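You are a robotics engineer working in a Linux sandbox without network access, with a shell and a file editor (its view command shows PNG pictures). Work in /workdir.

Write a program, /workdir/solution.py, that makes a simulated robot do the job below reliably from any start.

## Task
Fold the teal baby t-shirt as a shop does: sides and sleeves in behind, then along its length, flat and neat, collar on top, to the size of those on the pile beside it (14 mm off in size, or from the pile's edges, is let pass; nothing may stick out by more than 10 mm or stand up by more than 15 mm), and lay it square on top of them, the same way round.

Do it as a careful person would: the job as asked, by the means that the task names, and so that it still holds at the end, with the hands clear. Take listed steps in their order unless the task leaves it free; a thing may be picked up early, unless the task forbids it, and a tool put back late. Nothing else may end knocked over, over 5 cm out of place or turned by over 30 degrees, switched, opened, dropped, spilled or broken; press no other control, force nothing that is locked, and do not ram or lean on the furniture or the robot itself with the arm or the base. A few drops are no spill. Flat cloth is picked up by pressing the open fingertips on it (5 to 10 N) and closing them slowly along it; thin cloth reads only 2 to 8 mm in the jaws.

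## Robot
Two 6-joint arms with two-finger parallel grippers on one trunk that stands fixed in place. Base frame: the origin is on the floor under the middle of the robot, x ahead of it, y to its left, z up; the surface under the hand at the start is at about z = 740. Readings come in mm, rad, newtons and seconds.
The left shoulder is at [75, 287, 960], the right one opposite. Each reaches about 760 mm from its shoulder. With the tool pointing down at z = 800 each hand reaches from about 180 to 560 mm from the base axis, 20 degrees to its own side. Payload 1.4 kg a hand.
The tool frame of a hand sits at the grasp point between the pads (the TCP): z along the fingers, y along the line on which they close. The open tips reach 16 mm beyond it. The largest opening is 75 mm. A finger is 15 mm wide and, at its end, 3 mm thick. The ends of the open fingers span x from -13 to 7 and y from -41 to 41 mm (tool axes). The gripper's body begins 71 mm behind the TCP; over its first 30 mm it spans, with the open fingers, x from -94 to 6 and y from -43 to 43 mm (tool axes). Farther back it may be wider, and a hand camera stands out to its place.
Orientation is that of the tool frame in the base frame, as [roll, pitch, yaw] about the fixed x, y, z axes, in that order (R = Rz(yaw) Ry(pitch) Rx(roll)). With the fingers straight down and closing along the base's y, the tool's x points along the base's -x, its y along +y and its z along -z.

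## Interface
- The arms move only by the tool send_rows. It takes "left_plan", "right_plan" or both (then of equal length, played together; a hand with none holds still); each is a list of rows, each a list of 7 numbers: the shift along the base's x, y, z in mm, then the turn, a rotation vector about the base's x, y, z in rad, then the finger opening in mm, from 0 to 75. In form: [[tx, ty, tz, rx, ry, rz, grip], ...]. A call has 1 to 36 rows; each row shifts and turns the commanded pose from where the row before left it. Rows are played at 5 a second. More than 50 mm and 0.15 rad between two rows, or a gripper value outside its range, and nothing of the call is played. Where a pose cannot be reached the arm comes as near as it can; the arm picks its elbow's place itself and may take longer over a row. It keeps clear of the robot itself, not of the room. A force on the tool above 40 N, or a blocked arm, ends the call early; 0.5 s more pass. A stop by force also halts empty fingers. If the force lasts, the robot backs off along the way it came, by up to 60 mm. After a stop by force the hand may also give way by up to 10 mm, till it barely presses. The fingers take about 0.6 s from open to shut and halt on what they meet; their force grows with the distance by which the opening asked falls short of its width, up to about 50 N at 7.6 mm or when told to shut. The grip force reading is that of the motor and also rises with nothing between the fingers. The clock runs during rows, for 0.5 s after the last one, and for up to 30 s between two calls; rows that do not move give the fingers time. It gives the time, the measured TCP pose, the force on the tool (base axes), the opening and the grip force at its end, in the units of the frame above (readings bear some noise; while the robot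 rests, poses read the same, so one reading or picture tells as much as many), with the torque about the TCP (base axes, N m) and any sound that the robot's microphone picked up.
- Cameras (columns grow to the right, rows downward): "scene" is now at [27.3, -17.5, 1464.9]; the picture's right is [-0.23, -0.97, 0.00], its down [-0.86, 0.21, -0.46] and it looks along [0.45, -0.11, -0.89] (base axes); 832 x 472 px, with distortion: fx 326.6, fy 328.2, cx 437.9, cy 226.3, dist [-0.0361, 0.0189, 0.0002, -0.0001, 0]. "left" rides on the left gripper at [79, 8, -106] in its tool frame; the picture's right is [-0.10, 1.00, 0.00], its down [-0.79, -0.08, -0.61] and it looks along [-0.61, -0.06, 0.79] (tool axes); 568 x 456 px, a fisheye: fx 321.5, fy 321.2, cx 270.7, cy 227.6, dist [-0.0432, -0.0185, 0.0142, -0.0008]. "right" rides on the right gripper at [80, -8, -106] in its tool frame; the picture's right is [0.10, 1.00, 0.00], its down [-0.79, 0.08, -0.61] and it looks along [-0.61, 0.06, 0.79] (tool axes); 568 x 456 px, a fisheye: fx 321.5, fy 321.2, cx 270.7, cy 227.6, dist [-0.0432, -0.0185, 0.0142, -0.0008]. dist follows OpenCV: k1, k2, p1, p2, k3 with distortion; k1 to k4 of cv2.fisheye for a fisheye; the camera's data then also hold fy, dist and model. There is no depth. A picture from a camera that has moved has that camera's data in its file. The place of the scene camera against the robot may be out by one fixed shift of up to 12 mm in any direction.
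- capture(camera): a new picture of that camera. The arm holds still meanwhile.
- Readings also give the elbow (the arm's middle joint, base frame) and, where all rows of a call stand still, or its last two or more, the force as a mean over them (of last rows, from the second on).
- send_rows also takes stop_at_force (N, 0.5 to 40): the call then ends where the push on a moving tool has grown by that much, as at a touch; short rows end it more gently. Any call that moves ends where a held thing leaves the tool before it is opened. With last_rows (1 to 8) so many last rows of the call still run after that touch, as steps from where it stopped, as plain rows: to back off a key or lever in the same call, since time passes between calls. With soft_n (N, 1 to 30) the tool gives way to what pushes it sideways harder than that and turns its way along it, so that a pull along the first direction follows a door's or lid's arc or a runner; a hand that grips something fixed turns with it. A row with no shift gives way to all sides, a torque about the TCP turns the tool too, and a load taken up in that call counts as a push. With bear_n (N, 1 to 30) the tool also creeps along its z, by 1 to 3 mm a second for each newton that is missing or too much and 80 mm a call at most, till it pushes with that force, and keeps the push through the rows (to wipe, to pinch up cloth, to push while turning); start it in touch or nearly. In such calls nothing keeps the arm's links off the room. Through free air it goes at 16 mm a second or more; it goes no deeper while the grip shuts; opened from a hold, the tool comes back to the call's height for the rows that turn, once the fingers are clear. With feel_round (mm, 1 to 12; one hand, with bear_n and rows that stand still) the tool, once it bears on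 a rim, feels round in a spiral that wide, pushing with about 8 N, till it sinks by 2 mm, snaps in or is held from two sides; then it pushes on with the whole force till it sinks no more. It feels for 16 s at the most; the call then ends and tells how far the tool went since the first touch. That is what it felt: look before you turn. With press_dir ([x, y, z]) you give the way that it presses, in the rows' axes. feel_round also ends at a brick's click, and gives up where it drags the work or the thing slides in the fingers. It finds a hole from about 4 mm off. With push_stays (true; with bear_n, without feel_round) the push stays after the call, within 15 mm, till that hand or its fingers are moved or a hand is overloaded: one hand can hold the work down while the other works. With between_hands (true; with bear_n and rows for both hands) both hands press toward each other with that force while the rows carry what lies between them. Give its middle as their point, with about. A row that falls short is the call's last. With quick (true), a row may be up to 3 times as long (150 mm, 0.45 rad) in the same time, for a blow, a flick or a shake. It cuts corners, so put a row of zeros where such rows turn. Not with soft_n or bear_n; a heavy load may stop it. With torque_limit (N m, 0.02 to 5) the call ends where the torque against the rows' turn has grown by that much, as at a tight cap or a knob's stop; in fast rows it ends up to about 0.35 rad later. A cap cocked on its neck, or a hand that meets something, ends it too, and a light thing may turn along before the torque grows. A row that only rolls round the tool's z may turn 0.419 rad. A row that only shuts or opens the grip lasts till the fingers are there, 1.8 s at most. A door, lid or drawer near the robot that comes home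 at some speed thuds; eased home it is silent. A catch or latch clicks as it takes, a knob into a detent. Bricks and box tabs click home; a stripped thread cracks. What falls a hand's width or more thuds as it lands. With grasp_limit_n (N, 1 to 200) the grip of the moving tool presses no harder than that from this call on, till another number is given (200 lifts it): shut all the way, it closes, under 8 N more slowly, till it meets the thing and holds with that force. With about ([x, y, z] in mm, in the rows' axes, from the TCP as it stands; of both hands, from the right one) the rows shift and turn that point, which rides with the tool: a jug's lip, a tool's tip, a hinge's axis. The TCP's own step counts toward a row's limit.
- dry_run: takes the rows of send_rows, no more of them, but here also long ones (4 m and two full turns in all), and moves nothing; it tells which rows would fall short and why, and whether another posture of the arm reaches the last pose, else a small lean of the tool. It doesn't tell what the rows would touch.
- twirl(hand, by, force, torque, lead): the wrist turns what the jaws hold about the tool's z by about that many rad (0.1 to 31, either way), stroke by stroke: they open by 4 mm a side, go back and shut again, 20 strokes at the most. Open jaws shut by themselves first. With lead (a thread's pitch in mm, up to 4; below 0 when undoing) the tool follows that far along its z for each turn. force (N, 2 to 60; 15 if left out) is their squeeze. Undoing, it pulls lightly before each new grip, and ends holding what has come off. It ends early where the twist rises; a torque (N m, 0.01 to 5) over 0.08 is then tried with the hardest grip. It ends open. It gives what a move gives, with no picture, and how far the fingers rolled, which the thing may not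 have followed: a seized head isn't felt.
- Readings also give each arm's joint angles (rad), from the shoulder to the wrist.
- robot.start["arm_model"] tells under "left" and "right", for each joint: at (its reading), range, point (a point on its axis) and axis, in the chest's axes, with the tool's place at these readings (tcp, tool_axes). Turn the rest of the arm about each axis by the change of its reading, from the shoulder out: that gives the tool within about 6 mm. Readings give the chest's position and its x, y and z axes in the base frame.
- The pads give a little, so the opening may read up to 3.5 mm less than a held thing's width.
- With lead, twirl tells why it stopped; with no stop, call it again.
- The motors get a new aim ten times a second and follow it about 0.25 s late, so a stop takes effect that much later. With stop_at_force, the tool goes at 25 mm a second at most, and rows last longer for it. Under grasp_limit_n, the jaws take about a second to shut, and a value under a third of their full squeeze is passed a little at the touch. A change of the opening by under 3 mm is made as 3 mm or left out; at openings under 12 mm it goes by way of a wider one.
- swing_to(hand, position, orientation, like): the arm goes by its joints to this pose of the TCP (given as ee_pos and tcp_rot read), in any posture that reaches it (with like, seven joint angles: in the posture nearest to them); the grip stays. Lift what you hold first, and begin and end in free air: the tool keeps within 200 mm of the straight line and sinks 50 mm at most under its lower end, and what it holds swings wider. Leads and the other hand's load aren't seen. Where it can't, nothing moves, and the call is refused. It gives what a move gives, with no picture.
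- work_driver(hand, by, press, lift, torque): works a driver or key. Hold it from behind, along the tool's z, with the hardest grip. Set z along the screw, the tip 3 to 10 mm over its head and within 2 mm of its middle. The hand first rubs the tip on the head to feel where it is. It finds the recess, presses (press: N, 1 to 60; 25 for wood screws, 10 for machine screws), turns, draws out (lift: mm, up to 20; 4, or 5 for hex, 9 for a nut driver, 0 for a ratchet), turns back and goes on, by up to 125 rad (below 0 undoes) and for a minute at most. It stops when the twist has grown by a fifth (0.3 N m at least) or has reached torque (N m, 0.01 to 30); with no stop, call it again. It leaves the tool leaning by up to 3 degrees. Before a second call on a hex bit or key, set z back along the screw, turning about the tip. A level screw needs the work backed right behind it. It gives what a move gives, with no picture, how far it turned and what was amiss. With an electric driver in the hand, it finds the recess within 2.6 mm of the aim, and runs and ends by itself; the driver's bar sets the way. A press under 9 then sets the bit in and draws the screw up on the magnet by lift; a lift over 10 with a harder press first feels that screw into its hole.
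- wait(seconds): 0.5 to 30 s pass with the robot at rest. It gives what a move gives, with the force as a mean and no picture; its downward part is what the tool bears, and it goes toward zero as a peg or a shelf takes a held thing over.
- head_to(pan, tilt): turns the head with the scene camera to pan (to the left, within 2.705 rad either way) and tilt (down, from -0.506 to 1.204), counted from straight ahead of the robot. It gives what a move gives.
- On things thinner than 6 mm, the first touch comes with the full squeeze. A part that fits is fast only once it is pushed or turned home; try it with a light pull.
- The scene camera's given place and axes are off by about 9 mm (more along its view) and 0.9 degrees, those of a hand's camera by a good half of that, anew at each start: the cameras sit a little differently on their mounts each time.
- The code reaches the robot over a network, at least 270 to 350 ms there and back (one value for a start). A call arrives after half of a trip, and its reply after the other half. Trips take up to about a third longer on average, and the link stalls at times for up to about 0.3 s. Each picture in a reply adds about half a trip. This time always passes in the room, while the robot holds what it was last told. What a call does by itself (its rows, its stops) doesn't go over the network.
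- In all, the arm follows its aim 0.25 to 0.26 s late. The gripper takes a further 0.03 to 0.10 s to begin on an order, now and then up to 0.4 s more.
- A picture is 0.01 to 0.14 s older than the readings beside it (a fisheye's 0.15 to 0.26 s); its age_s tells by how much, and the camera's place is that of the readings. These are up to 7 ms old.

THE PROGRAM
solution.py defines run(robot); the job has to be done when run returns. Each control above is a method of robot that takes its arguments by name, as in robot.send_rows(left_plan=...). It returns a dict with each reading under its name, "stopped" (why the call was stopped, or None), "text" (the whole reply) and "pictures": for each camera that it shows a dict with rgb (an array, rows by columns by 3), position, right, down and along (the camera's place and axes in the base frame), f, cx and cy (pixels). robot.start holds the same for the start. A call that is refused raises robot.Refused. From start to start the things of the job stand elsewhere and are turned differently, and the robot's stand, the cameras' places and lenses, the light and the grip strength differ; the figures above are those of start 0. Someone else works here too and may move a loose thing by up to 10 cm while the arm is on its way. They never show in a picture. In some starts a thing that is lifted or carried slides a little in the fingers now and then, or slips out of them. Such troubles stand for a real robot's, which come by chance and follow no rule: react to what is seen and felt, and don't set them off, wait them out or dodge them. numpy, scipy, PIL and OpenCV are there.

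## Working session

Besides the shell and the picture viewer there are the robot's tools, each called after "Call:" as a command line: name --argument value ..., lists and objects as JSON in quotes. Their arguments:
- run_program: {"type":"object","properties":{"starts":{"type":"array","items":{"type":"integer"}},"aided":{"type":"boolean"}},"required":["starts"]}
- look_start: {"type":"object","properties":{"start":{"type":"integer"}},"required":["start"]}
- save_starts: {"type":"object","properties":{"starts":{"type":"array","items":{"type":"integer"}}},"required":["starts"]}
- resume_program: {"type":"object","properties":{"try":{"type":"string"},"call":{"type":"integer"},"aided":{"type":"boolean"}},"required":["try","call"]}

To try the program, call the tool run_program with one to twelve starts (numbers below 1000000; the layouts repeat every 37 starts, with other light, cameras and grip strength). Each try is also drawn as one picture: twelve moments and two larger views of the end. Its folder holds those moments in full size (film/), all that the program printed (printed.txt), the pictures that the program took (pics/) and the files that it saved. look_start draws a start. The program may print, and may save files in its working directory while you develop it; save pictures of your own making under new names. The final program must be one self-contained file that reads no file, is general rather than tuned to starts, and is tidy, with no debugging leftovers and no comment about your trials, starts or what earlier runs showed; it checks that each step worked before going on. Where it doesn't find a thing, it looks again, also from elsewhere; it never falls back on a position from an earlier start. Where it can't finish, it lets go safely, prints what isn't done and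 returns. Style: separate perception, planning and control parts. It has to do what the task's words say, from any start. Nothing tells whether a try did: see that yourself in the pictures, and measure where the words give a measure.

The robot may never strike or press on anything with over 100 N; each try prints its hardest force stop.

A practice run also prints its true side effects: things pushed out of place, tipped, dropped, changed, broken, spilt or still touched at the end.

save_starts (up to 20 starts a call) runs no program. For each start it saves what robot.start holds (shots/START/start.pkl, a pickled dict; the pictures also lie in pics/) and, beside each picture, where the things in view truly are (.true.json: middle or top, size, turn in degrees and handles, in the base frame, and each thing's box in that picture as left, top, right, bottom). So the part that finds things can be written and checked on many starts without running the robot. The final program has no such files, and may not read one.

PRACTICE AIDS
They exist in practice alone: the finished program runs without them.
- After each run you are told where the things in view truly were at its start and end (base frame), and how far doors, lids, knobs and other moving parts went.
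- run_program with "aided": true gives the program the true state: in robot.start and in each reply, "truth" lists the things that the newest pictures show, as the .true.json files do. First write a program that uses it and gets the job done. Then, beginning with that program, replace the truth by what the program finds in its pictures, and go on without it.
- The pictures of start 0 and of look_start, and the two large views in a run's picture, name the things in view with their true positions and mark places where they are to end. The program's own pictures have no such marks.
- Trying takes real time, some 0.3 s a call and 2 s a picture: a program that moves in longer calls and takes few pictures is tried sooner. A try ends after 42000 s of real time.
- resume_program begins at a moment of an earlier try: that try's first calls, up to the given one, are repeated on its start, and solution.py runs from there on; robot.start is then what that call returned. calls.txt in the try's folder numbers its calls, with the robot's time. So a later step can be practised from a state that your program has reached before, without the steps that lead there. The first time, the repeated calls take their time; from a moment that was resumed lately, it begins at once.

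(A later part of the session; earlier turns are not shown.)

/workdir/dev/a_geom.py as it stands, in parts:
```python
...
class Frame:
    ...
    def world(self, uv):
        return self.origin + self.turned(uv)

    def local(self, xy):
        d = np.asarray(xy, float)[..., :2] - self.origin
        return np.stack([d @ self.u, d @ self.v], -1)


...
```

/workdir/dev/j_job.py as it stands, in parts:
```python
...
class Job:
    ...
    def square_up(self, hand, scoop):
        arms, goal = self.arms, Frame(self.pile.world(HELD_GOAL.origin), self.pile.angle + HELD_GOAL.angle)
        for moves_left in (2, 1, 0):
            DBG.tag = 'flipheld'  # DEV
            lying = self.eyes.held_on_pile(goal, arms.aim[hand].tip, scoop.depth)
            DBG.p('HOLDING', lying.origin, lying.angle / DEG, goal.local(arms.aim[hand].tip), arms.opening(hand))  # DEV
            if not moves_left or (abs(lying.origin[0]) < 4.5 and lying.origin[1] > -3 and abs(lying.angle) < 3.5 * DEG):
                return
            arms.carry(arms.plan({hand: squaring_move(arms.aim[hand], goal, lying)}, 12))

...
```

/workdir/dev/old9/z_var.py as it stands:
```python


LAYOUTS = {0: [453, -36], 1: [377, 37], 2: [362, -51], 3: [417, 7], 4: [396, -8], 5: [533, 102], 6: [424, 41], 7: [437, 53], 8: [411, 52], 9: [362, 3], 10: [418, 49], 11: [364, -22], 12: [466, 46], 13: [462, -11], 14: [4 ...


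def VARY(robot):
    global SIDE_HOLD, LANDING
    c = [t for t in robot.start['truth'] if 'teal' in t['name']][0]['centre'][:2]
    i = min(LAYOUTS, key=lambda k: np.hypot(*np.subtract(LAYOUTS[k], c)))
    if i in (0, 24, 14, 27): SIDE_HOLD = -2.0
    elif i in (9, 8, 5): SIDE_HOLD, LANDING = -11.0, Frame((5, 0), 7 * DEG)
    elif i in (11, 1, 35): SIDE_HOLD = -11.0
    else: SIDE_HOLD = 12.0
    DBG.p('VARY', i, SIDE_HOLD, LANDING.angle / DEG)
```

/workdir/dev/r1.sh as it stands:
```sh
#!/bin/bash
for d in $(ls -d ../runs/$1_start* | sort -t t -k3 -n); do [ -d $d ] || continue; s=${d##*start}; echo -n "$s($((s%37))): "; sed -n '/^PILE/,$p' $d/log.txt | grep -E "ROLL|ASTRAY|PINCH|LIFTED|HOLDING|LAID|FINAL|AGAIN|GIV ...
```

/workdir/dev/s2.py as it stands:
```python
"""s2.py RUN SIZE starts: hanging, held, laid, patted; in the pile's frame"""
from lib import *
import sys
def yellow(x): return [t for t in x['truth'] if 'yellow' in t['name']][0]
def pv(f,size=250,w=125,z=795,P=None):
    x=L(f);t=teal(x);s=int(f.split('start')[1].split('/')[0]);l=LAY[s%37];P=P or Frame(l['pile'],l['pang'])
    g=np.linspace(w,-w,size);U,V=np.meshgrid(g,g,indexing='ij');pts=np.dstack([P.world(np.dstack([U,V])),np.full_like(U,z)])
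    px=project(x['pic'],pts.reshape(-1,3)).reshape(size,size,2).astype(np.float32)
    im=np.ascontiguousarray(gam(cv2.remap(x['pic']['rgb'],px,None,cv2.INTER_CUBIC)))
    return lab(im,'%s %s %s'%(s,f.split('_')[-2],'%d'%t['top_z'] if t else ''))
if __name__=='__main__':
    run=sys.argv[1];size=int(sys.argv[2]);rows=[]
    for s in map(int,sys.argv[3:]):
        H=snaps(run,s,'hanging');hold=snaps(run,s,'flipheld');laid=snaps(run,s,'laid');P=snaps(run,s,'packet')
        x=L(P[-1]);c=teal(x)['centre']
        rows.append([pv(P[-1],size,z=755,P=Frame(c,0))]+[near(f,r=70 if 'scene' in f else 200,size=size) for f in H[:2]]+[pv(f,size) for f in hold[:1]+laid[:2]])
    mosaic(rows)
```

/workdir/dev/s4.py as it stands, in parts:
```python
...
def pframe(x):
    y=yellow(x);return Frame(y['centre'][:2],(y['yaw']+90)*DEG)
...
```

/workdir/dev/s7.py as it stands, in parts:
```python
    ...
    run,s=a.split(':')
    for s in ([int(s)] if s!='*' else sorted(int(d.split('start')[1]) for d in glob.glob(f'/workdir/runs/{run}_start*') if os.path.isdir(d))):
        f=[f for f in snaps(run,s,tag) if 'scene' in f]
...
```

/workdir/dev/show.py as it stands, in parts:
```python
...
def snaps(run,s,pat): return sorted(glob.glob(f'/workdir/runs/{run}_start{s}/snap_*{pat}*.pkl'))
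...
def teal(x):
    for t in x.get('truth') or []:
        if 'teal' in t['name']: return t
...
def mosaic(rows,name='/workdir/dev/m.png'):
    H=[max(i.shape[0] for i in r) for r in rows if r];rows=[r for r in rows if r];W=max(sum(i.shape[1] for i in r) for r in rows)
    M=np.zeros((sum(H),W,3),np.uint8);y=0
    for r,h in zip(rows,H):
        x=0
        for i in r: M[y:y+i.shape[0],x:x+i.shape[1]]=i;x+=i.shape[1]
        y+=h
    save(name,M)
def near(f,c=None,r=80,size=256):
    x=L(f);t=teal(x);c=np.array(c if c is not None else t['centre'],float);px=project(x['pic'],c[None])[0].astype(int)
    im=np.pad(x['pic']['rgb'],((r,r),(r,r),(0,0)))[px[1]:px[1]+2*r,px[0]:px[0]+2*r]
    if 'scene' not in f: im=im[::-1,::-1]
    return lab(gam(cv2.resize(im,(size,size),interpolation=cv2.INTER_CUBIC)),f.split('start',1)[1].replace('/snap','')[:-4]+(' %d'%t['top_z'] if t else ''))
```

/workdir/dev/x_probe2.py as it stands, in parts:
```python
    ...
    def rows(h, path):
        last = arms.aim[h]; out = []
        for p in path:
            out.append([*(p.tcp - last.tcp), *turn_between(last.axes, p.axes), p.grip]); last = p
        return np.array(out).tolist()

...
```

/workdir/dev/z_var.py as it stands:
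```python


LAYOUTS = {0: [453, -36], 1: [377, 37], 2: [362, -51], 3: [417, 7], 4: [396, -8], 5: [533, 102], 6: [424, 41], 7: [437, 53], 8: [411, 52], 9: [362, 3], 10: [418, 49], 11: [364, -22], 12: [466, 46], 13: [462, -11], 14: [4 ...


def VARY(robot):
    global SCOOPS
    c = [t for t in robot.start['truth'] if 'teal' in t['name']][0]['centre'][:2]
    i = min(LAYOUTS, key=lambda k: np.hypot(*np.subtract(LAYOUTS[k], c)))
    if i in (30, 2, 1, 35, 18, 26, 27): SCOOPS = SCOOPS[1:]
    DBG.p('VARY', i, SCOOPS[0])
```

```bash
cd /workdir/dev; ./r1.sh 034 | sed -E 's/LIFTED[^;]*;//; s/;H[^;]*;H[^;]*;H/;H.. H/' | cut -c1-330; echo; ./r1.sh 033 | cut -c1-250; ls old9; diff old9/d_plan.py d_plan.py
```

```text
2(2): A [0.8 -2.9] 2.4;ROLL 18 [2 33 22] [0 40 -32] [0 40 -42] [0 40 -58] 148.9;P 0 7.2;H.. H [-5.3 1.2] -5.6 [-19.4 54] 6.7;LAID [-0.6 -3.9] -8.2 [171.3 159];LAID [-1.5 -3.8] -8.6 [176.1 159];FINAL [-97.2 -91.7] [80.7 76] off 10.2;

27(27): A [0.5 -3.7] 0.7;ROLL 19 [1 -3 23] [0 5 -29] [0 5 -43] [2 -0 -58] 151.6;P 0 7.0;H.. H [3 2.5] 3.2 [-24.8 49] 6.5;LAID [6.8 1.5] 2.6 [176.9 162];LAID [5.7 0.3] 3.6 [177.3 162.2];FINAL [-83.3 -79] [97.1 84.6] off 8.1;

30(30): A [-4.7 -0.7] 0.5;ROLL 20 [0 28 23] [-0 36 -32] [-0 37 -46] [-1 42 -57] 165.8;P 0 7.0;H [4.8 -6.2] 0.1 [-12.7 48.5] 6.4;H [2.6 1.3] 2.5 [-17.9 55.4] 6.4;LAID [1.6 -6.8] 6.9 [168.6 173.1];LAID [0.5 -9.6] 6.9 [169.5 173.9];FINAL [-83.7 -88.4] [90.8 85.5] off 10.9;

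38(1): A [2.8 -2.2] 1.6;ROLL 19 [-6 -8 22] [1 9 -25] [1 9 -39] [1 21 -40] 153.3;P 0 6.6;H.. H [7.2 5.8] 10.2 [-20.4 45.9] 6.2;LAID [11.8 6.5] 8.2 [178 159.8];LAID [9.8 3.8] 10.0 [178.3 161];FINAL [-88.4 -81] [106.6 86.8] off 17.6;GIVE UP it lies on the pile, but is 18 mm off the pile's size or edges;

41(4): A [-2.6 -5] 1.4;ROLL 21 [1 20 29] [0 27 -28] [0 27 -42] [9 10 -56] 155.0;P 0 6.7;H.. H [-2.6 2.1] -3.2 [-20.2 60] 6.2;LAID [2 1.9] -6.0 [175.9 167.8];LAID [0.1 3] -7.4 [177.7 167.3];FINAL [-97.2 -86.6] [84.2 81] off 8.2;

42(5): A [-2.4 0.3] 1.2;ROLL 20 [2 22 30] [0 29 -29] [0 29 -44] [4 23 -59] 147.4;P 0 7.2;H [0.2 -9.5] -7.3 [-12.6 46.8] 6.7;H [-3.2 -0.5] -2.8 [-20.5 55] 6.7;LAID [0.8 0.7] -4.3 [168.8 164.1];LAID [-4.5 -1.8] 0.3 [172.3 162.6];FINAL [-90.5 -82.9] [81.9 79.7] off 7.1;

46(9): A [9.2 -6.3] 0.5;ROLL 21 [-4 40 29] [-0 51 -27] [0 51 -42] [1 49 -57] 151.8;P 0 6.9;H.. H [3.4 2.9] 2.1 [-29.4 57.7] 6.9;LAID [5.3 13.4] -1.0 [180.9 161];LAID [1.1 12.1] 0.0 [177.5 161];FINAL [-87.7 -68.4] [89.9 92.7] off 13.1;

47(10): A [-2.2 -5.7] 1.7;ROLL 21 [2 14 30] [0 22 -27] [0 22 -42] [0 22 -58] 152.4;P 0 8.2;H [5.7 -0.5] -1.5 [-12.7 48.9] 7.1;H [3.1 0.6] 0.5 [-20.5 49.9] 7.1;LAID [7.5 3.4] -1.2 [183.3 159.6];LAID [6 1.5] -1.2 [182.8 161.3];FINAL [-86.7 -80.3] [96.5 81.4] off 7.5;

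48(11): A [-2.4 -1.1] 0.3;ROLL 20 [-3 -16 28] [0 -4 -29] [0 -4 -44] [-3 8 -45] 150.7;P 0 6.8;H.. H [9.3 6.3] 9.4 [-18.6 56] 6.5;LAID [12.9 3.8] 9.5 [173.1 160];LAID [10 2.2] 10.8 [174.9 159.8];FINAL [-85.9 -79.3] [105.6 92.1] off 16.6;GIVE UP it lies on the pile, but is 17 mm off the pile's size or edges;

53(16): A [-3.2 -4.2] 0.5;ROLL 20 [0 34 30] [0 42 -29] [0 42 -44] [3 48 -49] 144.7;P 0 6.9;H [-3.4 -7.1] 2.7 [-12.6 46.8] 6.5;H [0.9 4.4] 1.9 [-6.1 55] 6.5;LAID [5.9 5.1] 1.0 [171.8 158.4];LAID [3.3 0.8] 1.0 [172.7 156.4];FINAL [-84 -76.3] [90.6 79.7] off 6.6;

63(26): A [-3.1 -3] 1.7;ROLL 20 [2 14 23] [0 22 -32] [0 22 -46] [0 22 -58] 163.5;P 0 7.4;H.. H [3.6 1.4] 2.8 [-18.9 49.4] 7.1;LAID [6.2 5.4] 3.1 [169 175.4];LAID [4.4 2.6] 4.4 [171.2 170.5];FINAL [-85.8 -80.2] [93.6 91.4] off 9.9;

72(35): A [3.2 -11.5] -0.2;ROLL 19 [-5 -15 22] [0 -1 -29] [0 -1 -43] [-4 8 -52] 152.1;P 0 6.7;H.. H [8.1 7.1] 10.4 [-23.7 49.6] 6.6;LAID [9.9 1.4] 12.9 [181.6 152.2];LAID [7.7 -0.5] 13.2 [181.2 153.5];FINAL [-88.1 -85.3] [107.7 88.6] off 18.7;GIVE UP it lies on the pile, but is 19 mm off the pile's size or edges;


0(0): A [4.2 -1] 0.2;ROLL 22 [0 21 33] [-0 21 -29] [-0 21 -58];P 0 7.0;H [9.3 0.1] -4.2 [3 56];H [1 2.6] 2.0 [-13 58];LAID [-1.4 4.8] 3.3 [172.3 160.2];LAID [-5.2 2.6] 4.8 [173.5 160.5];FINAL [-96.6 -73.2] [85.7 83.7] off 8.3;

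1(1): A [5.3 -2] 0.1;ROLL 22 [7 -10 31] [-1 -2 -28] [-12 17 -29];P 0 6.7;H [20.1 10.3] 15.5 [-6 56];H [18.4 12.4] 16.7 [-14.3 58];H [15.2 14.2] 16.8 [-19 60];LAID [11 12.8] 17.0 [177.6 152.3];LAID [9.6 10.3] 17.9 [174.6 150.2];FINAL [-93.2 -78.4] [10

2(2): A [1.9 -4] 2.5;ROLL 22 [-7 40 31] [0 38 -30] [0 38 -58];P 0 4.9;P 1 3.5;P 2 4.6;H [22.8 -28] -14.6 [17 56];H [19 -8.3] -17.0 [-8 84.6];H [8.3 -4.2] -11.8 [-33 86.6];LAID [9.8 3.5] -15.5 [165.1 217.3];LAID [9.9 4] -16.3 [164.3 218.5];FINAL [-93.

5(5): A [-1.4 1.6] 0.9;ROLL 22 [6 32 33] [7 31 -29] [7 31 -58];P 0 5.3;H [2.2 0] 1.1 [-12.7 54.2];LAID [0.7 6] -0.1 [171.7 164.3];LAID [-3.6 3.1] 0.6 [169.9 159.9];FINAL [-88.4 -77.4] [81.9 82.2] off 8.1;

8(8): A [1 -9.9] -1.7;ROLL 22 [5 20 33] [7 20 -30] [7 20 -58];P 0 6.7;H [-2.5 -0.4] -1.4 [-12.7 54.2];LAID [-3.7 2] -1.7 [169.1 159.7];LAID [-7.7 -1.5] 0.7 [170.5 160.6];FINAL [-93.2 -81] [78.2 79.3] off 10.8;

9(9): A [7.9 -5.3] 0.1;ROLL 22 [-10 40 31] [7 38 -29] [7 38 -58];P 0 7.6;H [-0.1 -5.6] -11.8 [-12.7 54.2];H [-5.6 -2.6] -7.1 [-27 56.3];H [-6.6 -1.1] -5.9 [-28.7 58.3];LAID [-10.3 3] -2.9 [172.5 163.8];LAID [-14.4 2.6] -2.2 [174.9 163.1];FINAL [-103.

11(11): A [-4.4 -2.7] 0.6;ROLL 22 [10 -15 30] [-1 -8 -29] [-11 7 -39];P 0 6.8;H [11.4 -6] 0.8 [-6 56];H [6.2 3.1] 6.5 [-18.6 63.5];H [5.4 5.6] 6.5 [-17.6 65.5];LAID [3.9 9.1] 6.9 [176.1 176.3];LAID [3.1 2.2] 8.0 [177.6 164.8];FINAL [-93.2 -80.2] [98.

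14(14): A [1.1 -4.7] 0.3;ROLL 22 [-4 35 33] [0 34 -29] [0 34 -58];P 0 6.3;H [3.3 -3.8] -13.5 [3 56];H [-3.8 -1.1] -7.2 [-17.7 58.5];H [-5.8 2.1] -4.7 [-21.9 60.5];LAID [-7.7 4.9] -4.0 [181.1 160.1];LAID [-11.8 3.8] -1.7 [182 160.1];FINAL [-103.6 -78.

16(16): A [-6 -2.7] 0.5;ROLL 22 [0 37 32] [0 43 -29] [5 49 -46];P 0 7.3;H [13.5 -6.4] 5.6 [17 56];H [10.9 1.6] 8.0 [8 62.9];H [8.2 5.4] 7.5 [5.1 64.9];LAID [2.6 10] 11.7 [172.4 171];LAID [1.5 5.1] 12.6 [175.4 166];FINAL [-98.5 -84.2] [93.3 99.7] off 

24(24): A [-5.8 -4.2] 1.1;ROLL 22 [1 29 33] [-0 29 -29] [-0 30 -57];P 0 6.7;H [5.9 -3.7] -10.5 [3 56];H [-1.3 0.8] -3.4 [-17.1 58.6];LAID [-4.4 5.8] -0.9 [175.2 166.7];LAID [-9.7 2.1] 2.1 [179.2 166];FINAL [-100 -78.5] [81.6 87.1] off 11.0;

27(27): 
30(30): A [-2.1 -1.8] 1.4;ROLL 22 [2 37 32] [-0 39 -29] [-0 43 -56];P 0 4.0;P 1 3.3;P 2 2.2;AGAIN the fingers get no hold of the cloth;A [-4.3 7.4] 7.8;A [-3.5 -1.9] -0.6;ROLL 23 [-1 36 33] [-10 36 -30] [7 35 -50];P 0 5.1;H [13.3 -13.2] -1.4 [17 56];

a_geom.py
b_see.py
c_kin.py
d_plan.py
e_ctl.py
j_job.py
z_var.py
14,19c14,21
< SIDE_HOLD = -3.0  # along the folded shirt, from its middle
< LANDING = Frame((5, 0), 0)  # where the roll is aimed, in the pile's frame
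< # The way on which the folded shirt's right edge is rolled onto the pile: across the pile, over it, tilt in degrees.
< ROLL_WAY = np.array([(-218, 25, 2), (-170, 58, -14), (-105, 72, -28), (-60, 86, -38), (-28, 101, -44), (0, 102, -49),
<                      (26, 86, -53), (42, 63, -56), (52, 38, -58), (56, 13, -58)], float)
< SCOOP_TILT = 33.0
---
> LANDING = 6.0  # along the pile, where the roll is aimed
> LEANING_ON = 8.0  # degrees by which the hand leans on in the roll, against the drag of the shirt's thick end
> HELD_GOAL = Frame((6, -2), -2 * DEG)  # how the shirt is to lie on the pile while held: it settles from there
> # The way on which the folded shirt's right edge is rolled over: first from the foot of the pile, then from its right
> # edge; leftward and up, in shares of the width that hangs from the hand, and the hand's tilt in degrees.
> RISING = np.array([(-0.88, 0.47, 2), (-0.53, 0.71, -14), (-0.06, 0.81, -28), (0.26, 0.91, -38)])
> SINKING = np.array([(0.38, 0.73, -44), (0.58, 0.73, -49), (0.77, 0.62, -53), (0.885, 0.45, -56), (0.96, 0.27, -58),
>                     (0.985, 0.1, -58)])
26c28,32
< PACKET = Cloth(34, 10, 0.0, 5.0, 4)
---
> # Ways to scoop up the folded shirt's edge, each for the case that the one before has missed a layer.
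> # depth: how much of the edge gets into the jaws; by the rest of the bite the shirt is pushed away.
> Scoop = namedtuple("Scoop", "cloth tilt depth")
> SCOOPS = (Scoop(Cloth(38, 10, 0, 5.6, 6), 30, 27), Scoop(Cloth(45, 10, 0, 5.6, 6), 23, 34),
>           Scoop(Cloth(50, 10, 0, 4.5, 6), 17, 43))
51c57
<         while self.opening < min(48 / np.cos(self.tilt), 70) and any(
---
>         while self.opening < min((cloth.bite + 28) / np.cos(self.tilt), 70) and any(
87,90c93,102
< def side_holds(side):
<     """Where the hands hold one side of the shirt, and how they are turned there: at the cuff and near the hem."""
<     k = SIDE[side]
<     return {side: (CUFF_HOLD * [1, k], k * 20 * DEG), other(side): (CORNER_HOLD * [1, k], k * 25 * DEG)}
---
> def side_holds(side, shape):
>     """Where the hands hold one side of the shirt: at the cuff and near the hem, as far as these still lie out."""
>     k, holds = SIDE[side], {}
>     for hand, uv, part in ((side, CUFF_HOLD, shape[:, 0] > 150), (other(side), CORNER_HOLD, shape[:, 0] < 50)):
>         outermost = max(shape[part], key=lambda point: k * point[1])
>         if cv2.pointPolygonTest(shape.astype(np.float32), uv * [1, k], True) > 5:
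>             holds[hand] = uv * [1, k]
>         elif k * outermost[1] > 105:
>             holds[hand] = outermost - [0, k * SINGLE.bite]
>     return holds
93,94c105,106
< def side_moves(side, frame, crease, held=None):
<     """Both hands take one side over the crease: from where they hold it, or else from where they should."""
---
> def side_moves(side, frame, holds, crease, held=None):
>     """The hands take one side over the crease: from where they hold it, or else from where they should."""
96c108
<     for hand, (uv, yaw) in side_holds(side).items():
---
>     for hand, uv in holds.items():
100,101c112,113
<         start = held[hand] if held else Pose(flat, [frame.angle + yaw, 0, 0], 0)
<         turn = 0.15 if hand == side else 0.35
---
>         yaw, turn = (20 * DEG, 0.15) if hand == side else (25 * DEG, 0.35)
>         start = held[hand] if held else Pose(flat, [frame.angle + k * yaw, 0, 0], 0)
112,113c124,125
<     for hand, pull in zip((other(side), side), np.clip(excess, -2, 12)):
<         pose = held[hand]
---
>     for hand, pose in held.items():
>         pull = np.clip(excess[int(hand == side)], -2, 12)
160,163d171
< def landing(pile):
<     return Frame(pile.world(LANDING.origin), pile.angle + LANDING.angle)
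< 
< 
165c173
<     return Frame(landing(pile).world([0, -PILE_SIZE[1] - PILE_GAP]), landing(pile).angle)
---
>     return Frame(pile.world([LANDING, -PILE_SIZE[1] - PILE_GAP]), pile.angle)
177c185
< def side_hold(shape):
---
> def side_hold(shape, scoop):
179c187
<     return np.array([SIDE_HOLD, shape[abs(shape[:, 0] - SIDE_HOLD) < 12, 1].min() + PACKET.bite])
---
>     return np.array([BALANCE, shape[abs(shape[:, 0] - BALANCE) < 12, 1].min() + scoop.cloth.bite])
182c190
< def rolling_track(packet, hold, pile):
---
> def plan_roll(room, poses, packet, shape, pile, scoop):
185,196c193,209
<     The hand leans alike all the way, so that the shirt does not hang askew."""
<     astray, pile = beside(pile).local(packet.origin), landing(pile)
<     fading = np.interp(ROLL_WAY[:, 0], (-105, 20), (1, 0))[:, None]
<     places = pile.world(ROLL_WAY[:, :1] * [0, 1] + [SIDE_HOLD, 0] + fading * astray)
<     way = ([at_height(packet.world(hold + [0, v]), z) for v, z in ((0, 4), (3, 24))]
<            + [at_height(xy, PILE_TOP + z) for xy, z in zip(places, ROLL_WAY[:, 1])])
<     tilts = np.append([SCOOP_TILT, SCOOP_TILT - 6], ROLL_WAY[:, 2])[:, None]
<     early, late = np.interp(tilts, (-28, SCOOP_TILT), (0, 1)), np.interp(tilts, (-58, -28), (1, 0))
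<     angles = (pile.angle + early * (packet.angle - pile.angle)) * [1, 0, 0] + (tilts * UP + [0, 20, 0]) * DEG
<     changes = [(0, 18, 0), early * [7, 0, 0], early * [0, 5, 0], early * [0, 0, 3], late * [18, -18, 0],
<                late * [0, 0, 8], late * [3, 3, 0], (1 - early - late) * [0, 0, 12], (1 - early - late) * [8, 0, 0]]
<     return Track(way, angles, [np.multiply(change, DEG) for change in changes], 0, sweep=-22)
---
>     It then hangs as askew as the hand was turned at the scoop and has leant on since, so the one makes up for the other."""
>     width = np.clip(np.ptp(shape[abs(shape[:, 0] - BALANCE) < 30, 1]), 148, 168)
>     v, z = np.vstack([RISING[:, :2] * (width - scoop.depth) - [PILE_SIZE[1] / 2 + 15, PILE_TOP],
>                       SINKING[:, :2] * (width - scoop.depth) - [width / 2, 0]]).T
>     astray = np.interp(v, (-105, 20), (1, 0))[:, None] * beside(pile).local(packet.origin)
>     places = pile.world(np.column_stack([np.full_like(v, LANDING + BALANCE), v]) + astray)
>     way = ([at_height(packet.world(side_hold(shape, scoop) + [0, on]), up) for on, up in ((0, 4), (3, 24))]
>            + [at_height(xy, PILE_TOP + up) for xy, up in zip(places, z)])
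>     tilts = np.concatenate([[scoop.tilt, scoop.tilt - 6], RISING[:, 2], SINKING[:, 2]])[:, None]
>     early, late = np.interp(tilts, (-28, scoop.tilt), (0, 1)), np.interp(tilts, (-58, -44), (1, 0))
>     middle = 1 - early - late
>     angles = ((pile.angle + early * (packet.angle - pile.angle)) * [1, 0, 0]
>               + (tilts * UP + [0, 22, 0] - early * [0, LEANING_ON, 0]) * DEG)
>     changes = [(0, 18, 0), early * [6, 6, 0], early * [3, -3, 0] / 2, early * [0, 0, 2], late * [15, -18, 0],
>                late * [0, 0, 8], late * [4, 4, 0], middle * [0, 0, 12], middle * [8, 0, 0]]
>     track = Track(way, angles, [np.multiply(change, DEG) for change in changes], 0, sweep=-0.65 * scoop.cloth.bite)
>     return plan_moves(room, {"left": track}, 26, 53, poses, 24)["left"]
199c212
< def squaring_move(held, pile, middle, turn):
---
> def squaring_move(held, goal, lying):
201,205c214,218
<     middle, turn: how the shirt lies in the pile's frame."""
<     hold = pile.local(held.tip)
<     shift = np.clip(1.2 * (Frame(middle, turn).local(hold) - hold), (-25, 2), (25, 30))
<     goal = Pose(held.tip + level(pile.turned(shift)), held.angles - [np.clip(1.2 * turn, -0.25, 0.25), 0, 0], 0)
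<     return Move(held, goal, free_goal=(0.03, 0.1, 0.2), way=[held.tip, held.tip + 16 * UP, goal.tip + 16 * UP, goal.tip])
---
>     lying: how the shirt lies in the frame of its goal."""
>     hold = goal.local(held.tip)
>     shift = np.clip(1.1 * (lying.local(hold) - hold), (-25, 1), (25, 30))
>     end = Pose(held.tip + level(goal.turned(shift)), held.angles - [np.clip(1.2 * lying.angle, -0.25, 0.25), 0, 0], 0)
>     return Move(held, end, free_goal=(0.03, 0.1, 0.2), way=[held.tip, held.tip + 16 * UP, end.tip + 16 * UP, end.tip])
```

```bash
cd /workdir/dev; export OMP_NUM_THREADS=1; cat > t13.py <<'E'
from s4 import *
import re
run=sys.argv[1]
for d in sorted(glob.glob(f'/workdir/runs/{run}_start*'),key=lambda d:int(re.sub(r'\D','',d.split('start')[1]))):
    if not os.path.isdir(d): continue
    s=int(d.split('start')[1]);P=pframe(L(snaps(run,s,'pile')[0]));out=[]
    fs=snaps(run,s,'hover')[-1:]+snaps(run,s,'roll')+snaps(run,s,'flipheld')[:1]+snaps(run,s,'laid')[:1]+snaps(run,s,'laid')[-1:]
    for f in fs:
        x=L(f);t=teal(x);c=np.append(P.local(t['centre'][:2]),t['centre'][2]-780);n=np.append(P.local(t['neck'][:2]),t['neck'][2]-780)
        try: y=P.local(pframe(x).origin)
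        except: y=np.zeros(2)
        out.append('%3.0f %4.0f %3.0f n%4.0f %4.0f y%2.0f'%(*c,(n-c)[1],(n-c)[2],y[1]))
    print('%2d'%s,' |'.join(out))
E
python3 t13.py 034
cat > s10.py <<'E'
from s4 import *
run=sys.argv[1];rows=[]
for s in map(int,sys.argv[2:]):
    fs=snaps(run,s,'roll')+snaps(run,s,'flipheld')[:1]
    P=pframe(L(fs[0]));rows.append([near(f,c=[*P.world([0,-k]),800],r=70,size=280) for f,k in zip(fs,(130,80,40,0))])
mosaic(rows)
E
python3 s10.py 034 48 2 47 46
```

```text
 2   1 -192 -28 n  -1  -10 y 0 | -4 -158 -12 n  -7  -21 y 0 | -5 -107   8 n  -4  -22 y 0 | -9  -56  33 n  -1  -20 y 0 | -7  -19  13 n -13   -7 y 0 |-10   -3  13 n  -9   -7 y 1 |-11   -3  11 n -10   -5 y 1
27  -0 -192 -29 n  -2   -9 y 0 | -3 -159 -10 n  -5  -14 y 0 | -1  -96  18 n  -8   -7 y 0 |  3  -49  42 n   3   -3 y-0 |  3  -11  13 n  -0   -6 y-0 | -2   -3  13 n   3   -5 y 0 | -3   -2  11 n   2   -3 y 0
30 -10 -188 -28 n  -6  -10 y 0 |-12 -159  -3 n -18  -10 y 0 |-11  -86  22 n   1   -4 y 0 | -7  -42  44 n   8  -10 y 0 | -3  -16  14 n  -1    2 y 0 | -4   -7  14 n  -1    1 y 1 | -4   -7  12 n  -1    2 y 2
38   0 -192 -29 n  -4   -9 y 0 | -0 -166  -6 n -10  -12 y 0 | -1  -92  22 n   8   -6 y 0 |  0  -43  49 n  13   -2 y 0 |  5   -6  14 n  13   -7 y 0 |  1    0  13 n  11   -7 y 0 | -0    1  11 n  11   -4 y 0
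41  -1 -196 -29 n  -1   -9 y 0 | -6 -169 -11 n  -5  -18 y 0 | -7 -104  15 n   4  -19 y 0 | -6  -42  41 n   6  -24 y 0 | -6  -13  13 n  -8   -9 y 6 | -9   -1  13 n  -4   -7 y 6 | -9   -0  11 n  -4   -6 y 7
42  -5 -188 -28 n  -0  -10 y 0 | -9 -159 -11 n -11  -21 y 0 | -9  -89  16 n  -0  -15 y 0 | -9  -41  43 n   5  -22 y 0 | -8   -8  14 n -10   -6 y 0 |-11   -1  14 n  -4   -5 y 1 |-12   -0  12 n  -5   -4 y 1
46   9 -195 -29 n   4   -9 y 0 |  9 -168 -16 n  -8  -20 y 0 |  8 -108   8 n  -7  -18 y 0 |  1  -43  33 n   0  -19 y 2 |  1  -14  11 n  -9   -4 y10 |-10    9  13 n  -2   -3 y24 |-10    9  11 n  -3   -3 y24
47  -8 -198 -28 n  -1  -10 y 0 |-11 -172 -10 n  -6  -15 y 0 |-11 -106  17 n  12  -20 y 0 | -8  -36  45 n   6  -19 y 0 | -4    0  13 n  -7  -11 y 0 | -7    1  13 n  -3  -11 y 0 | -7    1  11 n  -5   -9 y 0
48  -4 -190 -29 n  -3   -9 y 0 | -2 -162 -10 n  -4  -11 y 0 |  1  -96  18 n  -1   -4 y 0 |  7  -45  43 n  10    4 y 1 | 10   -7  14 n  14   -7 y 1 |  5    2  13 n   8   -5 y 1 |  4    3  11 n   9   -3 y 1
53  -8 -195 -28 n  -4  -10 y 0 |-11 -168 -10 n -16  -15 y 0 |-12  -96  16 n   6  -17 y 0 |-12  -44  41 n   6  -18 y 5 | -7  -12  15 n  -2  -10 y 9 | -3    1  15 n  -7   -9 y10 | -4    1  12 n  -7   -7 y10
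63  -5 -188 -29 n   6   -9 y 0 | -6 -155   2 n -13  -14 y 0 | -4  -81  28 n   2  -14 y 0 | -4  -31  48 n   4  -12 y 0 | -0    2  12 n  -4   -4 y 0 | -3    5  12 n  -5   -4 y 0 | -4    5  10 n  -4   -2 y 0
72  -1 -200 -28 n  -1  -10 y 0 |  2 -171 -11 n  -1   -9 y 0 |  5 -104  18 n   7   -4 y 0 |  7  -54  42 n  14    3 y 0 |  9  -12  14 n  17   -8 y 0 |  2   -4  13 n  16   -7 y 0 |  0   -3  11 n  15   -4 y 0
```

View /workdir/dev/m.png

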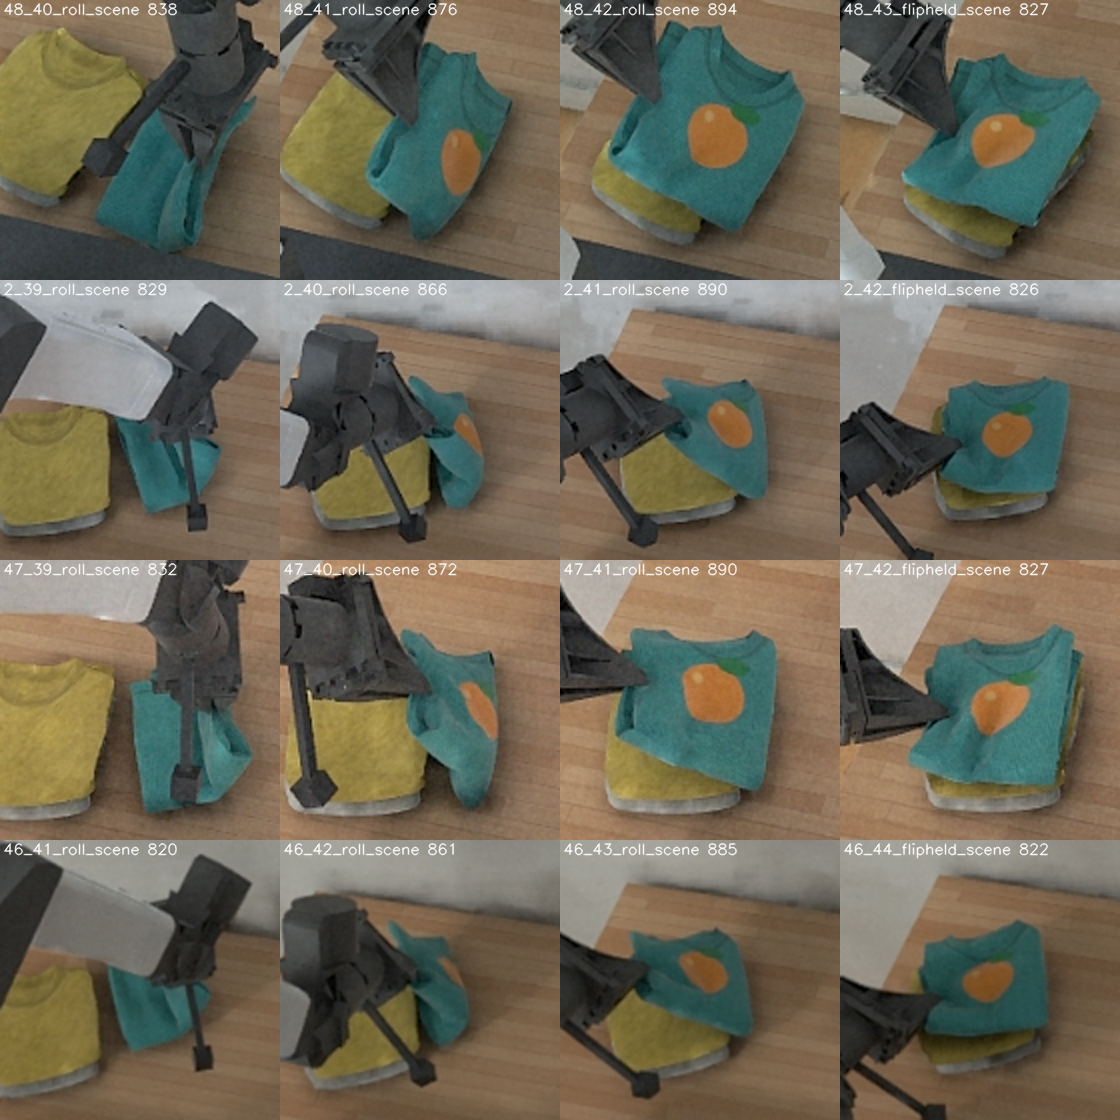

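```bash
cd /workdir/dev; export OMP_NUM_THREADS=1; cat c_kin.py; cat t8.py; cat old9/z_var.py | tail -8; ls ../runs | grep -v start | tail -5; ls -d ../runs/03[0-4]_start*/ | wc -l; grep -h "^ROLL" ../runs/032_start*/log.txt ../runs/031_start*/log.txt | head -30
```

```text
# ---------------------------------------------------------------------------------------- planning: the arms

# Balls that fill the arm: link (upper arm, forearm, wrist, hand), centre in that link's axes, radius.
BALLS = np.array([(0, 80, 0, 0, 38), (0, 140, 0, 0, 38), (0, 200, 0, 0, 38),
                  (1, 0, 0, 0, 57), (1, 20, 0, 45, 55), (1, 70, 0, 42, 48), (1, 120, 0, 28, 42), (1, 165, 0, 18, 40),
                  (1, 210, 0, 10, 36), (2, 0, 0, 0, 42), (2, 70, 0, 0, 34), (2, 70, 0, 45, 34), (2, 70, 0, 85, 34),
                  (3, 93, 0, -122, 20), (3, 40, 0, -120, 12), (3, -45, 0, -141, 34), (3, -11, 25, -71, 28),
                  (3, -11, -25, -71, 28), (3, -73, 32, -79, 26), (3, -73, -32, -79, 26), (3, -8, 0, -33, 24),
                  (3, 3, 0, 5, 10)], float)
LINK, RADII = BALLS[:, 0].astype(int), BALLS[:, 4]


def posture(hand, tips, axes):
    """For many poses: how far the arm is from its joints' limits, and the centres of balls that fill it."""
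    y, z = axes[:, :, 1], axes[:, :, 2]
    directions, points = arm_chain(hand, tips, axes)
    across, (shoulder, elbow, wrist, knuckle) = directions[:, 1], points[:, 1:5].swapaxes(0, 1)
    out, link = np.cross(across, UP), unit(knuckle - wrist)
    span = np.linalg.norm(wrist - shoulder, axis=1, keepdims=True)
    pitch = slope(wrist - elbow, out) - slope(link, out) - 0.24
    unrolled = unit(across - dot(across, z) * z)
    roll = np.arctan2(dot(np.cross(y, unrolled), z), dot(unrolled, y))
    slack = np.hstack([508 - span, span - 110, 200 * (1.52 - abs(pitch)), 200 * (2.02 - abs(roll)),
                       200 * (1.4 - abs(np.arcsin(np.clip(dot(z, across), -1, 1))))]).min(1)
    along = np.stack([unit(elbow - shoulder), unit(wrist - elbow), link], 1)
    sideways = np.broadcast_to(across[:, None], along.shape)
    frames = np.concatenate([np.stack([along, sideways, np.cross(along, sideways)], -1), axes[:, None]], 1)
    origins = np.stack([shoulder, elbow, wrist, tips - axes @ TIP], 1)
    return slack, origins[:, LINK] + (frames[:, LINK] * BALLS[:, None, 1:4]).sum(-1)


def gaps(balls, others, mine=slice(None), theirs=slice(None)):
    a, b = balls[:, mine], others[:, theirs]
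    square = dot(a, a) + dot(b, b).swapaxes(1, 2) - 2 * a @ b.swapaxes(1, 2)
    return np.sqrt(np.maximum(square, 0)) - RADII[mine, None] - RADII[theirs]


class Room:
    """What the arms keep clear of: the robot's own shelf, the table, the wall and the cupboard on the right.
    doubt: how far an arm may be from where it is thought to be."""

    def __init__(self, far, right, errors, doubt=0.0):
        self.far, self.right, self.errors, self.doubt = far, right, errors, doubt

    def clearance(self, hand, balls):
        x, y, z = np.moveaxis(balls, -1, 0)
        cupboard = np.hypot(np.maximum(self.far - 355 - x, 0), np.maximum(y - self.right + 62, 0))
        furniture = (np.minimum(cupboard, self.far - x) - RADII).min(1) - 14
        table = (z - TABLE_Z - RADII)[:, :-2].min(1) - 18
        beyond = np.stack([x - 157, abs(y) - 430, abs(z - 830) - 32])
        shelf = np.linalg.norm(np.maximum(beyond, 0), axis=0) + np.minimum(beyond.max(0), 0)
        foot = np.hypot(np.hypot(x - 60, y - SHOULDER[hand][1]), np.maximum(z - 1000, 0)) - 54
        shelf[:, -2:] -= 12
        body = (np.minimum(shelf, foot) - RADII)[:, LINK >= 2].min(1)
        fold = gaps(balls, balls, LINK == 3, LINK == 0).min((1, 2)) - 5
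        return [furniture - self.doubt, table - self.doubt / 2, body - self.doubt / 2, fold]

    def limits(self, poses):
        arms = {hand: posture(hand, *pose) for hand, pose in poses.items()}
        spare = [row for hand, (slack, balls) in arms.items() for row in [slack] + self.clearance(hand, balls)]
        if len(arms) == 2:
            apart, arm = gaps(arms["left"][1], arms["right"][1]) - self.doubt, LINK < 3
            spare += [apart[:, arm].min((1, 2)) - 12, apart[:, :, arm].min((1, 2)) - 12,
                      apart[:, ~arm][:, :, ~arm].min((1, 2)) - 8]
        return np.array(spare)

    def spare(self, poses):
        """poses: hand -> (tips, angles). The room to spare in mm, a row for each kind of limit; the limits hold both
        for the arms as they really stand and as the robot reads them."""
        real = {hand: (tips, tool_axes(angles)) for hand, (tips, angles) in poses.items()}
        return np.minimum(self.limits(real), self.limits({hand: self.errors[hand].read(*real[hand]) for hand in real}))

    def spare_along(self, paths):
        return self.spare({hand: (np.array([p.tip for p in path]), np.array([p.angles for p in path]))
                           for hand, path in paths.items()})


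def blend(way, t):
    """The weights of a way's points at the shares t of its length."""
    length = np.concatenate([[0], np.cumsum(np.linalg.norm(np.diff(way, axis=0), axis=1) + 1e-6)])
    return np.stack([np.interp(t * length[-1], length, column) for column in np.eye(len(way))], -1)


class Move:
    """A hand's wished way from one pose to another, and how freely the planner may depart from it.
    sweep: how far along its closing line the hand stands from the start before it has pinched.
    yawing: the least and the most by which the yaw at the start may depart."""

    def __init__(self, start, goal, free_start=(0, 0, 0), free_goal=(0, 0, 0), roam=0.0, way=None, sweep=0.0,
                 yawing=(-np.pi, np.pi)):
        self.start, self.goal, self.grip = start, goal, goal.grip
        self.roam, self.sweep, self.yawing = roam, sweep, yawing
        self.freedom = np.array([free_start, free_goal, (0.3, 0.25, 0.25)], float)
        self.way = np.array([start.tip, goal.tip] if way is None else way, float)

    def at(self, t, x):
        """Tips and angles at the shares t of the way, for each row of departures x."""
        tips = blend(self.way, t) @ self.way
        t = t[None, :, None]
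        bump = 4 * t * (1 - t)
        first, last, middle = (self.freedom[k] * x[:, None, 3 * k:3 * k + 3] for k in range(3))
        first[..., 0] = np.clip(first[..., 0], *self.yawing)
        angles = (1 - t) * (self.start.angles + first) + t * (self.goal.angles + last) + bump * middle
        shift = self.roam * x[:, None, 9:12]
        shift[..., 2] = np.maximum(shift[..., 2], 0)
        return tips + bump * shift, angles


class Track:
    """A fixed way with the tool's angles at each of its points, and the changes to them that the planner may make."""

    def __init__(self, way, angles, changes, grip, sweep=0.0):
        self.way, self.angles, self.grip, self.sweep = np.array(way, float), np.array(angles, float), grip, sweep
        self.changes = np.array([np.broadcast_to(change, self.angles.shape) for change in changes])

    def at(self, t, x):
        weights = blend(self.way, t)
        angles = self.angles + np.tensordot(x[:, :len(self.changes)], self.changes, 1)
        return np.tile(weights @ self.way, (len(x), 1, 1)), weights @ angles


def minimise(residuals, size):
    """Damped Gauss-Newton from the wish itself and, if that stays tight, from the best of some samples."""
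    def descend(x):
        for _ in range(18):
            r = residuals(np.vstack([x, x + 0.02 * np.eye(size)]))
            slope = (r[1:] - r[0]) / 0.02
            steps = np.array([np.linalg.solve(slope @ slope.T + damping * np.eye(size), -slope @ r[0])
                              for damping in (0, 3, 30, 300)])
            tries = x + np.vstack([steps, 0.4 * steps])
            costs = (residuals(tries) ** 2).sum(1)
            if costs.min() > 0.99 * (r[0] ** 2).sum() - 1e-3:
                return (r[0] ** 2).sum(), x
            x = tries[np.argmin(costs)]
        return costs.min(), x

    best = descend(np.zeros(size))
    chance = np.random.default_rng(0)
    for side, enough in ((1, 12), (-1, 16), (0, 20), (-1, 30), (1, 40), (-1, 50)):
        if best[0] > enough:
            samples = 0.6 * side * best[1] + chance.normal(size=(100, size))
            seeds = samples[np.argsort((residuals(samples) ** 2).sum(1))[:2]]
            best = min([best] + [descend(x) for x in seeds], key=lambda found: found[0])
    return best[1]


def plan_moves(room, moves, step=42.0, hover=0.0, still=None, count=15):
    """Paths for hands that move together, each from its first pose to its last, at most step mm a row.
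    There is also room to hover that high over both ends. still: the poses of the hands that stay."""
    checks = np.append(np.linspace(0, 1, count), [0, 0, 1])

    def residuals(x):
        poses = {}
        for k, (hand, move) in enumerate(moves.items()):
            tips, angles = move.at(checks, x[:, 12 * k:12 * k + 12])
            yaw = angles[:, -3:-1, :1]
            tips[:, -3:-1] += move.sweep * (np.cos(yaw) * [0, 1, 0] - np.sin(yaw) * [1, 0, 0])
            tips[:, -2:, 2] += hover
            poses[hand] = tips.reshape(-1, 3), angles.reshape(-1, 3)
        for hand, pose in (still or {}).items():
            poses.setdefault(hand, tuple(np.tile(v, (len(x) * len(checks), 1)) for v in (pose.tip, pose.angles)))
        spare = room.spare(poses).T.reshape(len(x), -1)
        return np.hstack([x, np.minimum(spare - 8, 0) / 4 + np.minimum(spare - 2, 0) / 2])

    x = minimise(residuals, 12 * len(moves))

    def ways(t):
        return [np.vstack(move.at(t, x[None, 12 * k:12 * k + 12])) for k, move in enumerate(moves.values())]

    fine = np.linspace(0, 1, 200)
    rows = (np.linalg.norm(np.diff(ways(fine), axis=2), axis=3) / [[step], [0.125]]).max((0, 1))
    rows = np.append(0, np.cumsum(rows + 1e-6))
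    eased = np.linspace(0, 1, max(int(np.ceil(1.15 * rows[-1])), 2) + 1)
    eased = 0.7 * eased + 0.3 * (3 * eased ** 2 - 2 * eased ** 3)
    return {hand: [Pose(*pose, move.grip) for pose in zip(*way)]
            for (hand, move), way in zip(moves.items(), ways(np.interp(eased * rows[-1], rows, fine)))}


def line(start, goal, step=43.0, least=1):
    turn = np.linalg.norm(goal.angles - start.angles)
    count = max(least, int(np.ceil(max(np.linalg.norm(goal.tip - start.tip) / step, turn / 0.13))))
    return [start.toward(goal, (k + 1) / count) for k in range(count)]
"""roll planning on all layouts: t8.py SCOOP"""
from lib import *
import sys,time
exec(open('d_plan.py').read())
scoop=SCOOPS[int(sys.argv[1])]
names=[h[0]+n for h in HANDS for n in('Reach','Furn','Table','Body','Fold')]+['AA','AA','HH']
def sp(room,path):
    a=room.spare_along({'left':path,'right':[PARK['right']]*len(path)});r,j=np.unravel_index(a.argmin(),a.shape);return '%d %s %d/%d'%(round(a.min()),names[r],j,len(path))
shape=np.array([(u,v) for u in np.linspace(-87,87,40) for v in (-80,80)])
for i,l in sorted(LAY.items()):
    cal=Calibration(np.random.default_rng(i).normal(size=36)*.8);room=Room(l['pivot'][0]+337,l['pivot'][1]+75,cal.errors)
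    P=Frame(l['pile'],l['pang']);F=Frame(l['hem'],l['ang']);c=F.world([(452-l['hem'][0]),0]);K0=Frame(c,l['ang'])
    A=P;K=beside(A)
    sl=plan_moves(room,{'left':sliding_track(K0,K)},13,40,PARK)['left']
    path=plan_roll(room,PARK,K,shape,A,scoop)
    rel=lambda p:np.round((p.angles-[A.angle,0,0])/DEG).astype(int)
    print(i,'slide',sp(room,sl),rel(sl[-1])[:2],'roll',sp(room,path),rel(path[0]),rel(path[int(len(path)*.66)]),rel(path[-1]))
    global SIDE_HOLD, LANDING
    c = [t for t in robot.start['truth'] if 'teal' in t['name']][0]['centre'][:2]
    i = min(LAYOUTS, key=lambda k: np.hypot(*np.subtract(LAYOUTS[k], c)))
    if i in (0, 24, 14, 27): SIDE_HOLD = -2.0
    elif i in (9, 8, 5): SIDE_HOLD, LANDING = -11.0, Frame((5, 0), 7 * DEG)
    elif i in (11, 1, 35): SIDE_HOLD = -11.0
    else: SIDE_HOLD = 12.0
    DBG.p('VARY', i, SIDE_HOLD, LANDING.angle / DEG)
60
ROLL 23 [-1. 15. 33.] [ -4.  15. -30.] [  7.  10. -48.]
ROLL 20 [  3. -10.  19.] [ -2.  -2. -31.] [ -7.   7. -41.]
ROLL 22 [-1. 37. 33.] [  0.  42. -29.] [  5.  47. -45.]
ROLL 20 [-2. 24. 20.] [  0.  23. -35.] [  0.  23. -58.]
ROLL 22 [ 2. 23. 33.] [ -3.  23. -31.] [  4.  23. -52.]
ROLL 22 [ 1.  5. 33.] [ -0.   5. -30.] [ -1.   5. -59.]
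ROLL 22 [ 1.  5. 33.] [ -0.   5. -30.] [ -1.   5. -59.]
ROLL 22 [ 1.  5. 33.] [ -0.   5. -30.] [ -0.   5. -58.]
ROLL 20 [-0. 25. 20.] [  2.  29. -29.] [ -4.  41. -46.]
ROLL 20 [-1. 37. 20.] [  1.  37. -34.] [  3.  37. -54.]
ROLL 20 [-2. 37. 20.] [  0.  37. -34.] [  2.  38. -55.]
ROLL 20 [  1. -11.  19.] [ -2.  -4. -32.] [ -8.   5. -45.]
ROLL 20 [-0. 28. 20.] [  0.  28. -35.] [  1.  28. -59.]
ROLL 22 [ 2. 19. 33.] [  0.  19. -30.] [  0.  20. -56.]
ROLL 22 [-6. 34. 32.] [  0.  30. -30.] [  0.  30. -58.]
ROLL 22 [-3. 37. 33.] [ -0.  35. -30.] [  0.  35. -58.]
ROLL 22 [-3. 38. 33.] [  0.  36. -30.] [  0.  36. -58.]
```

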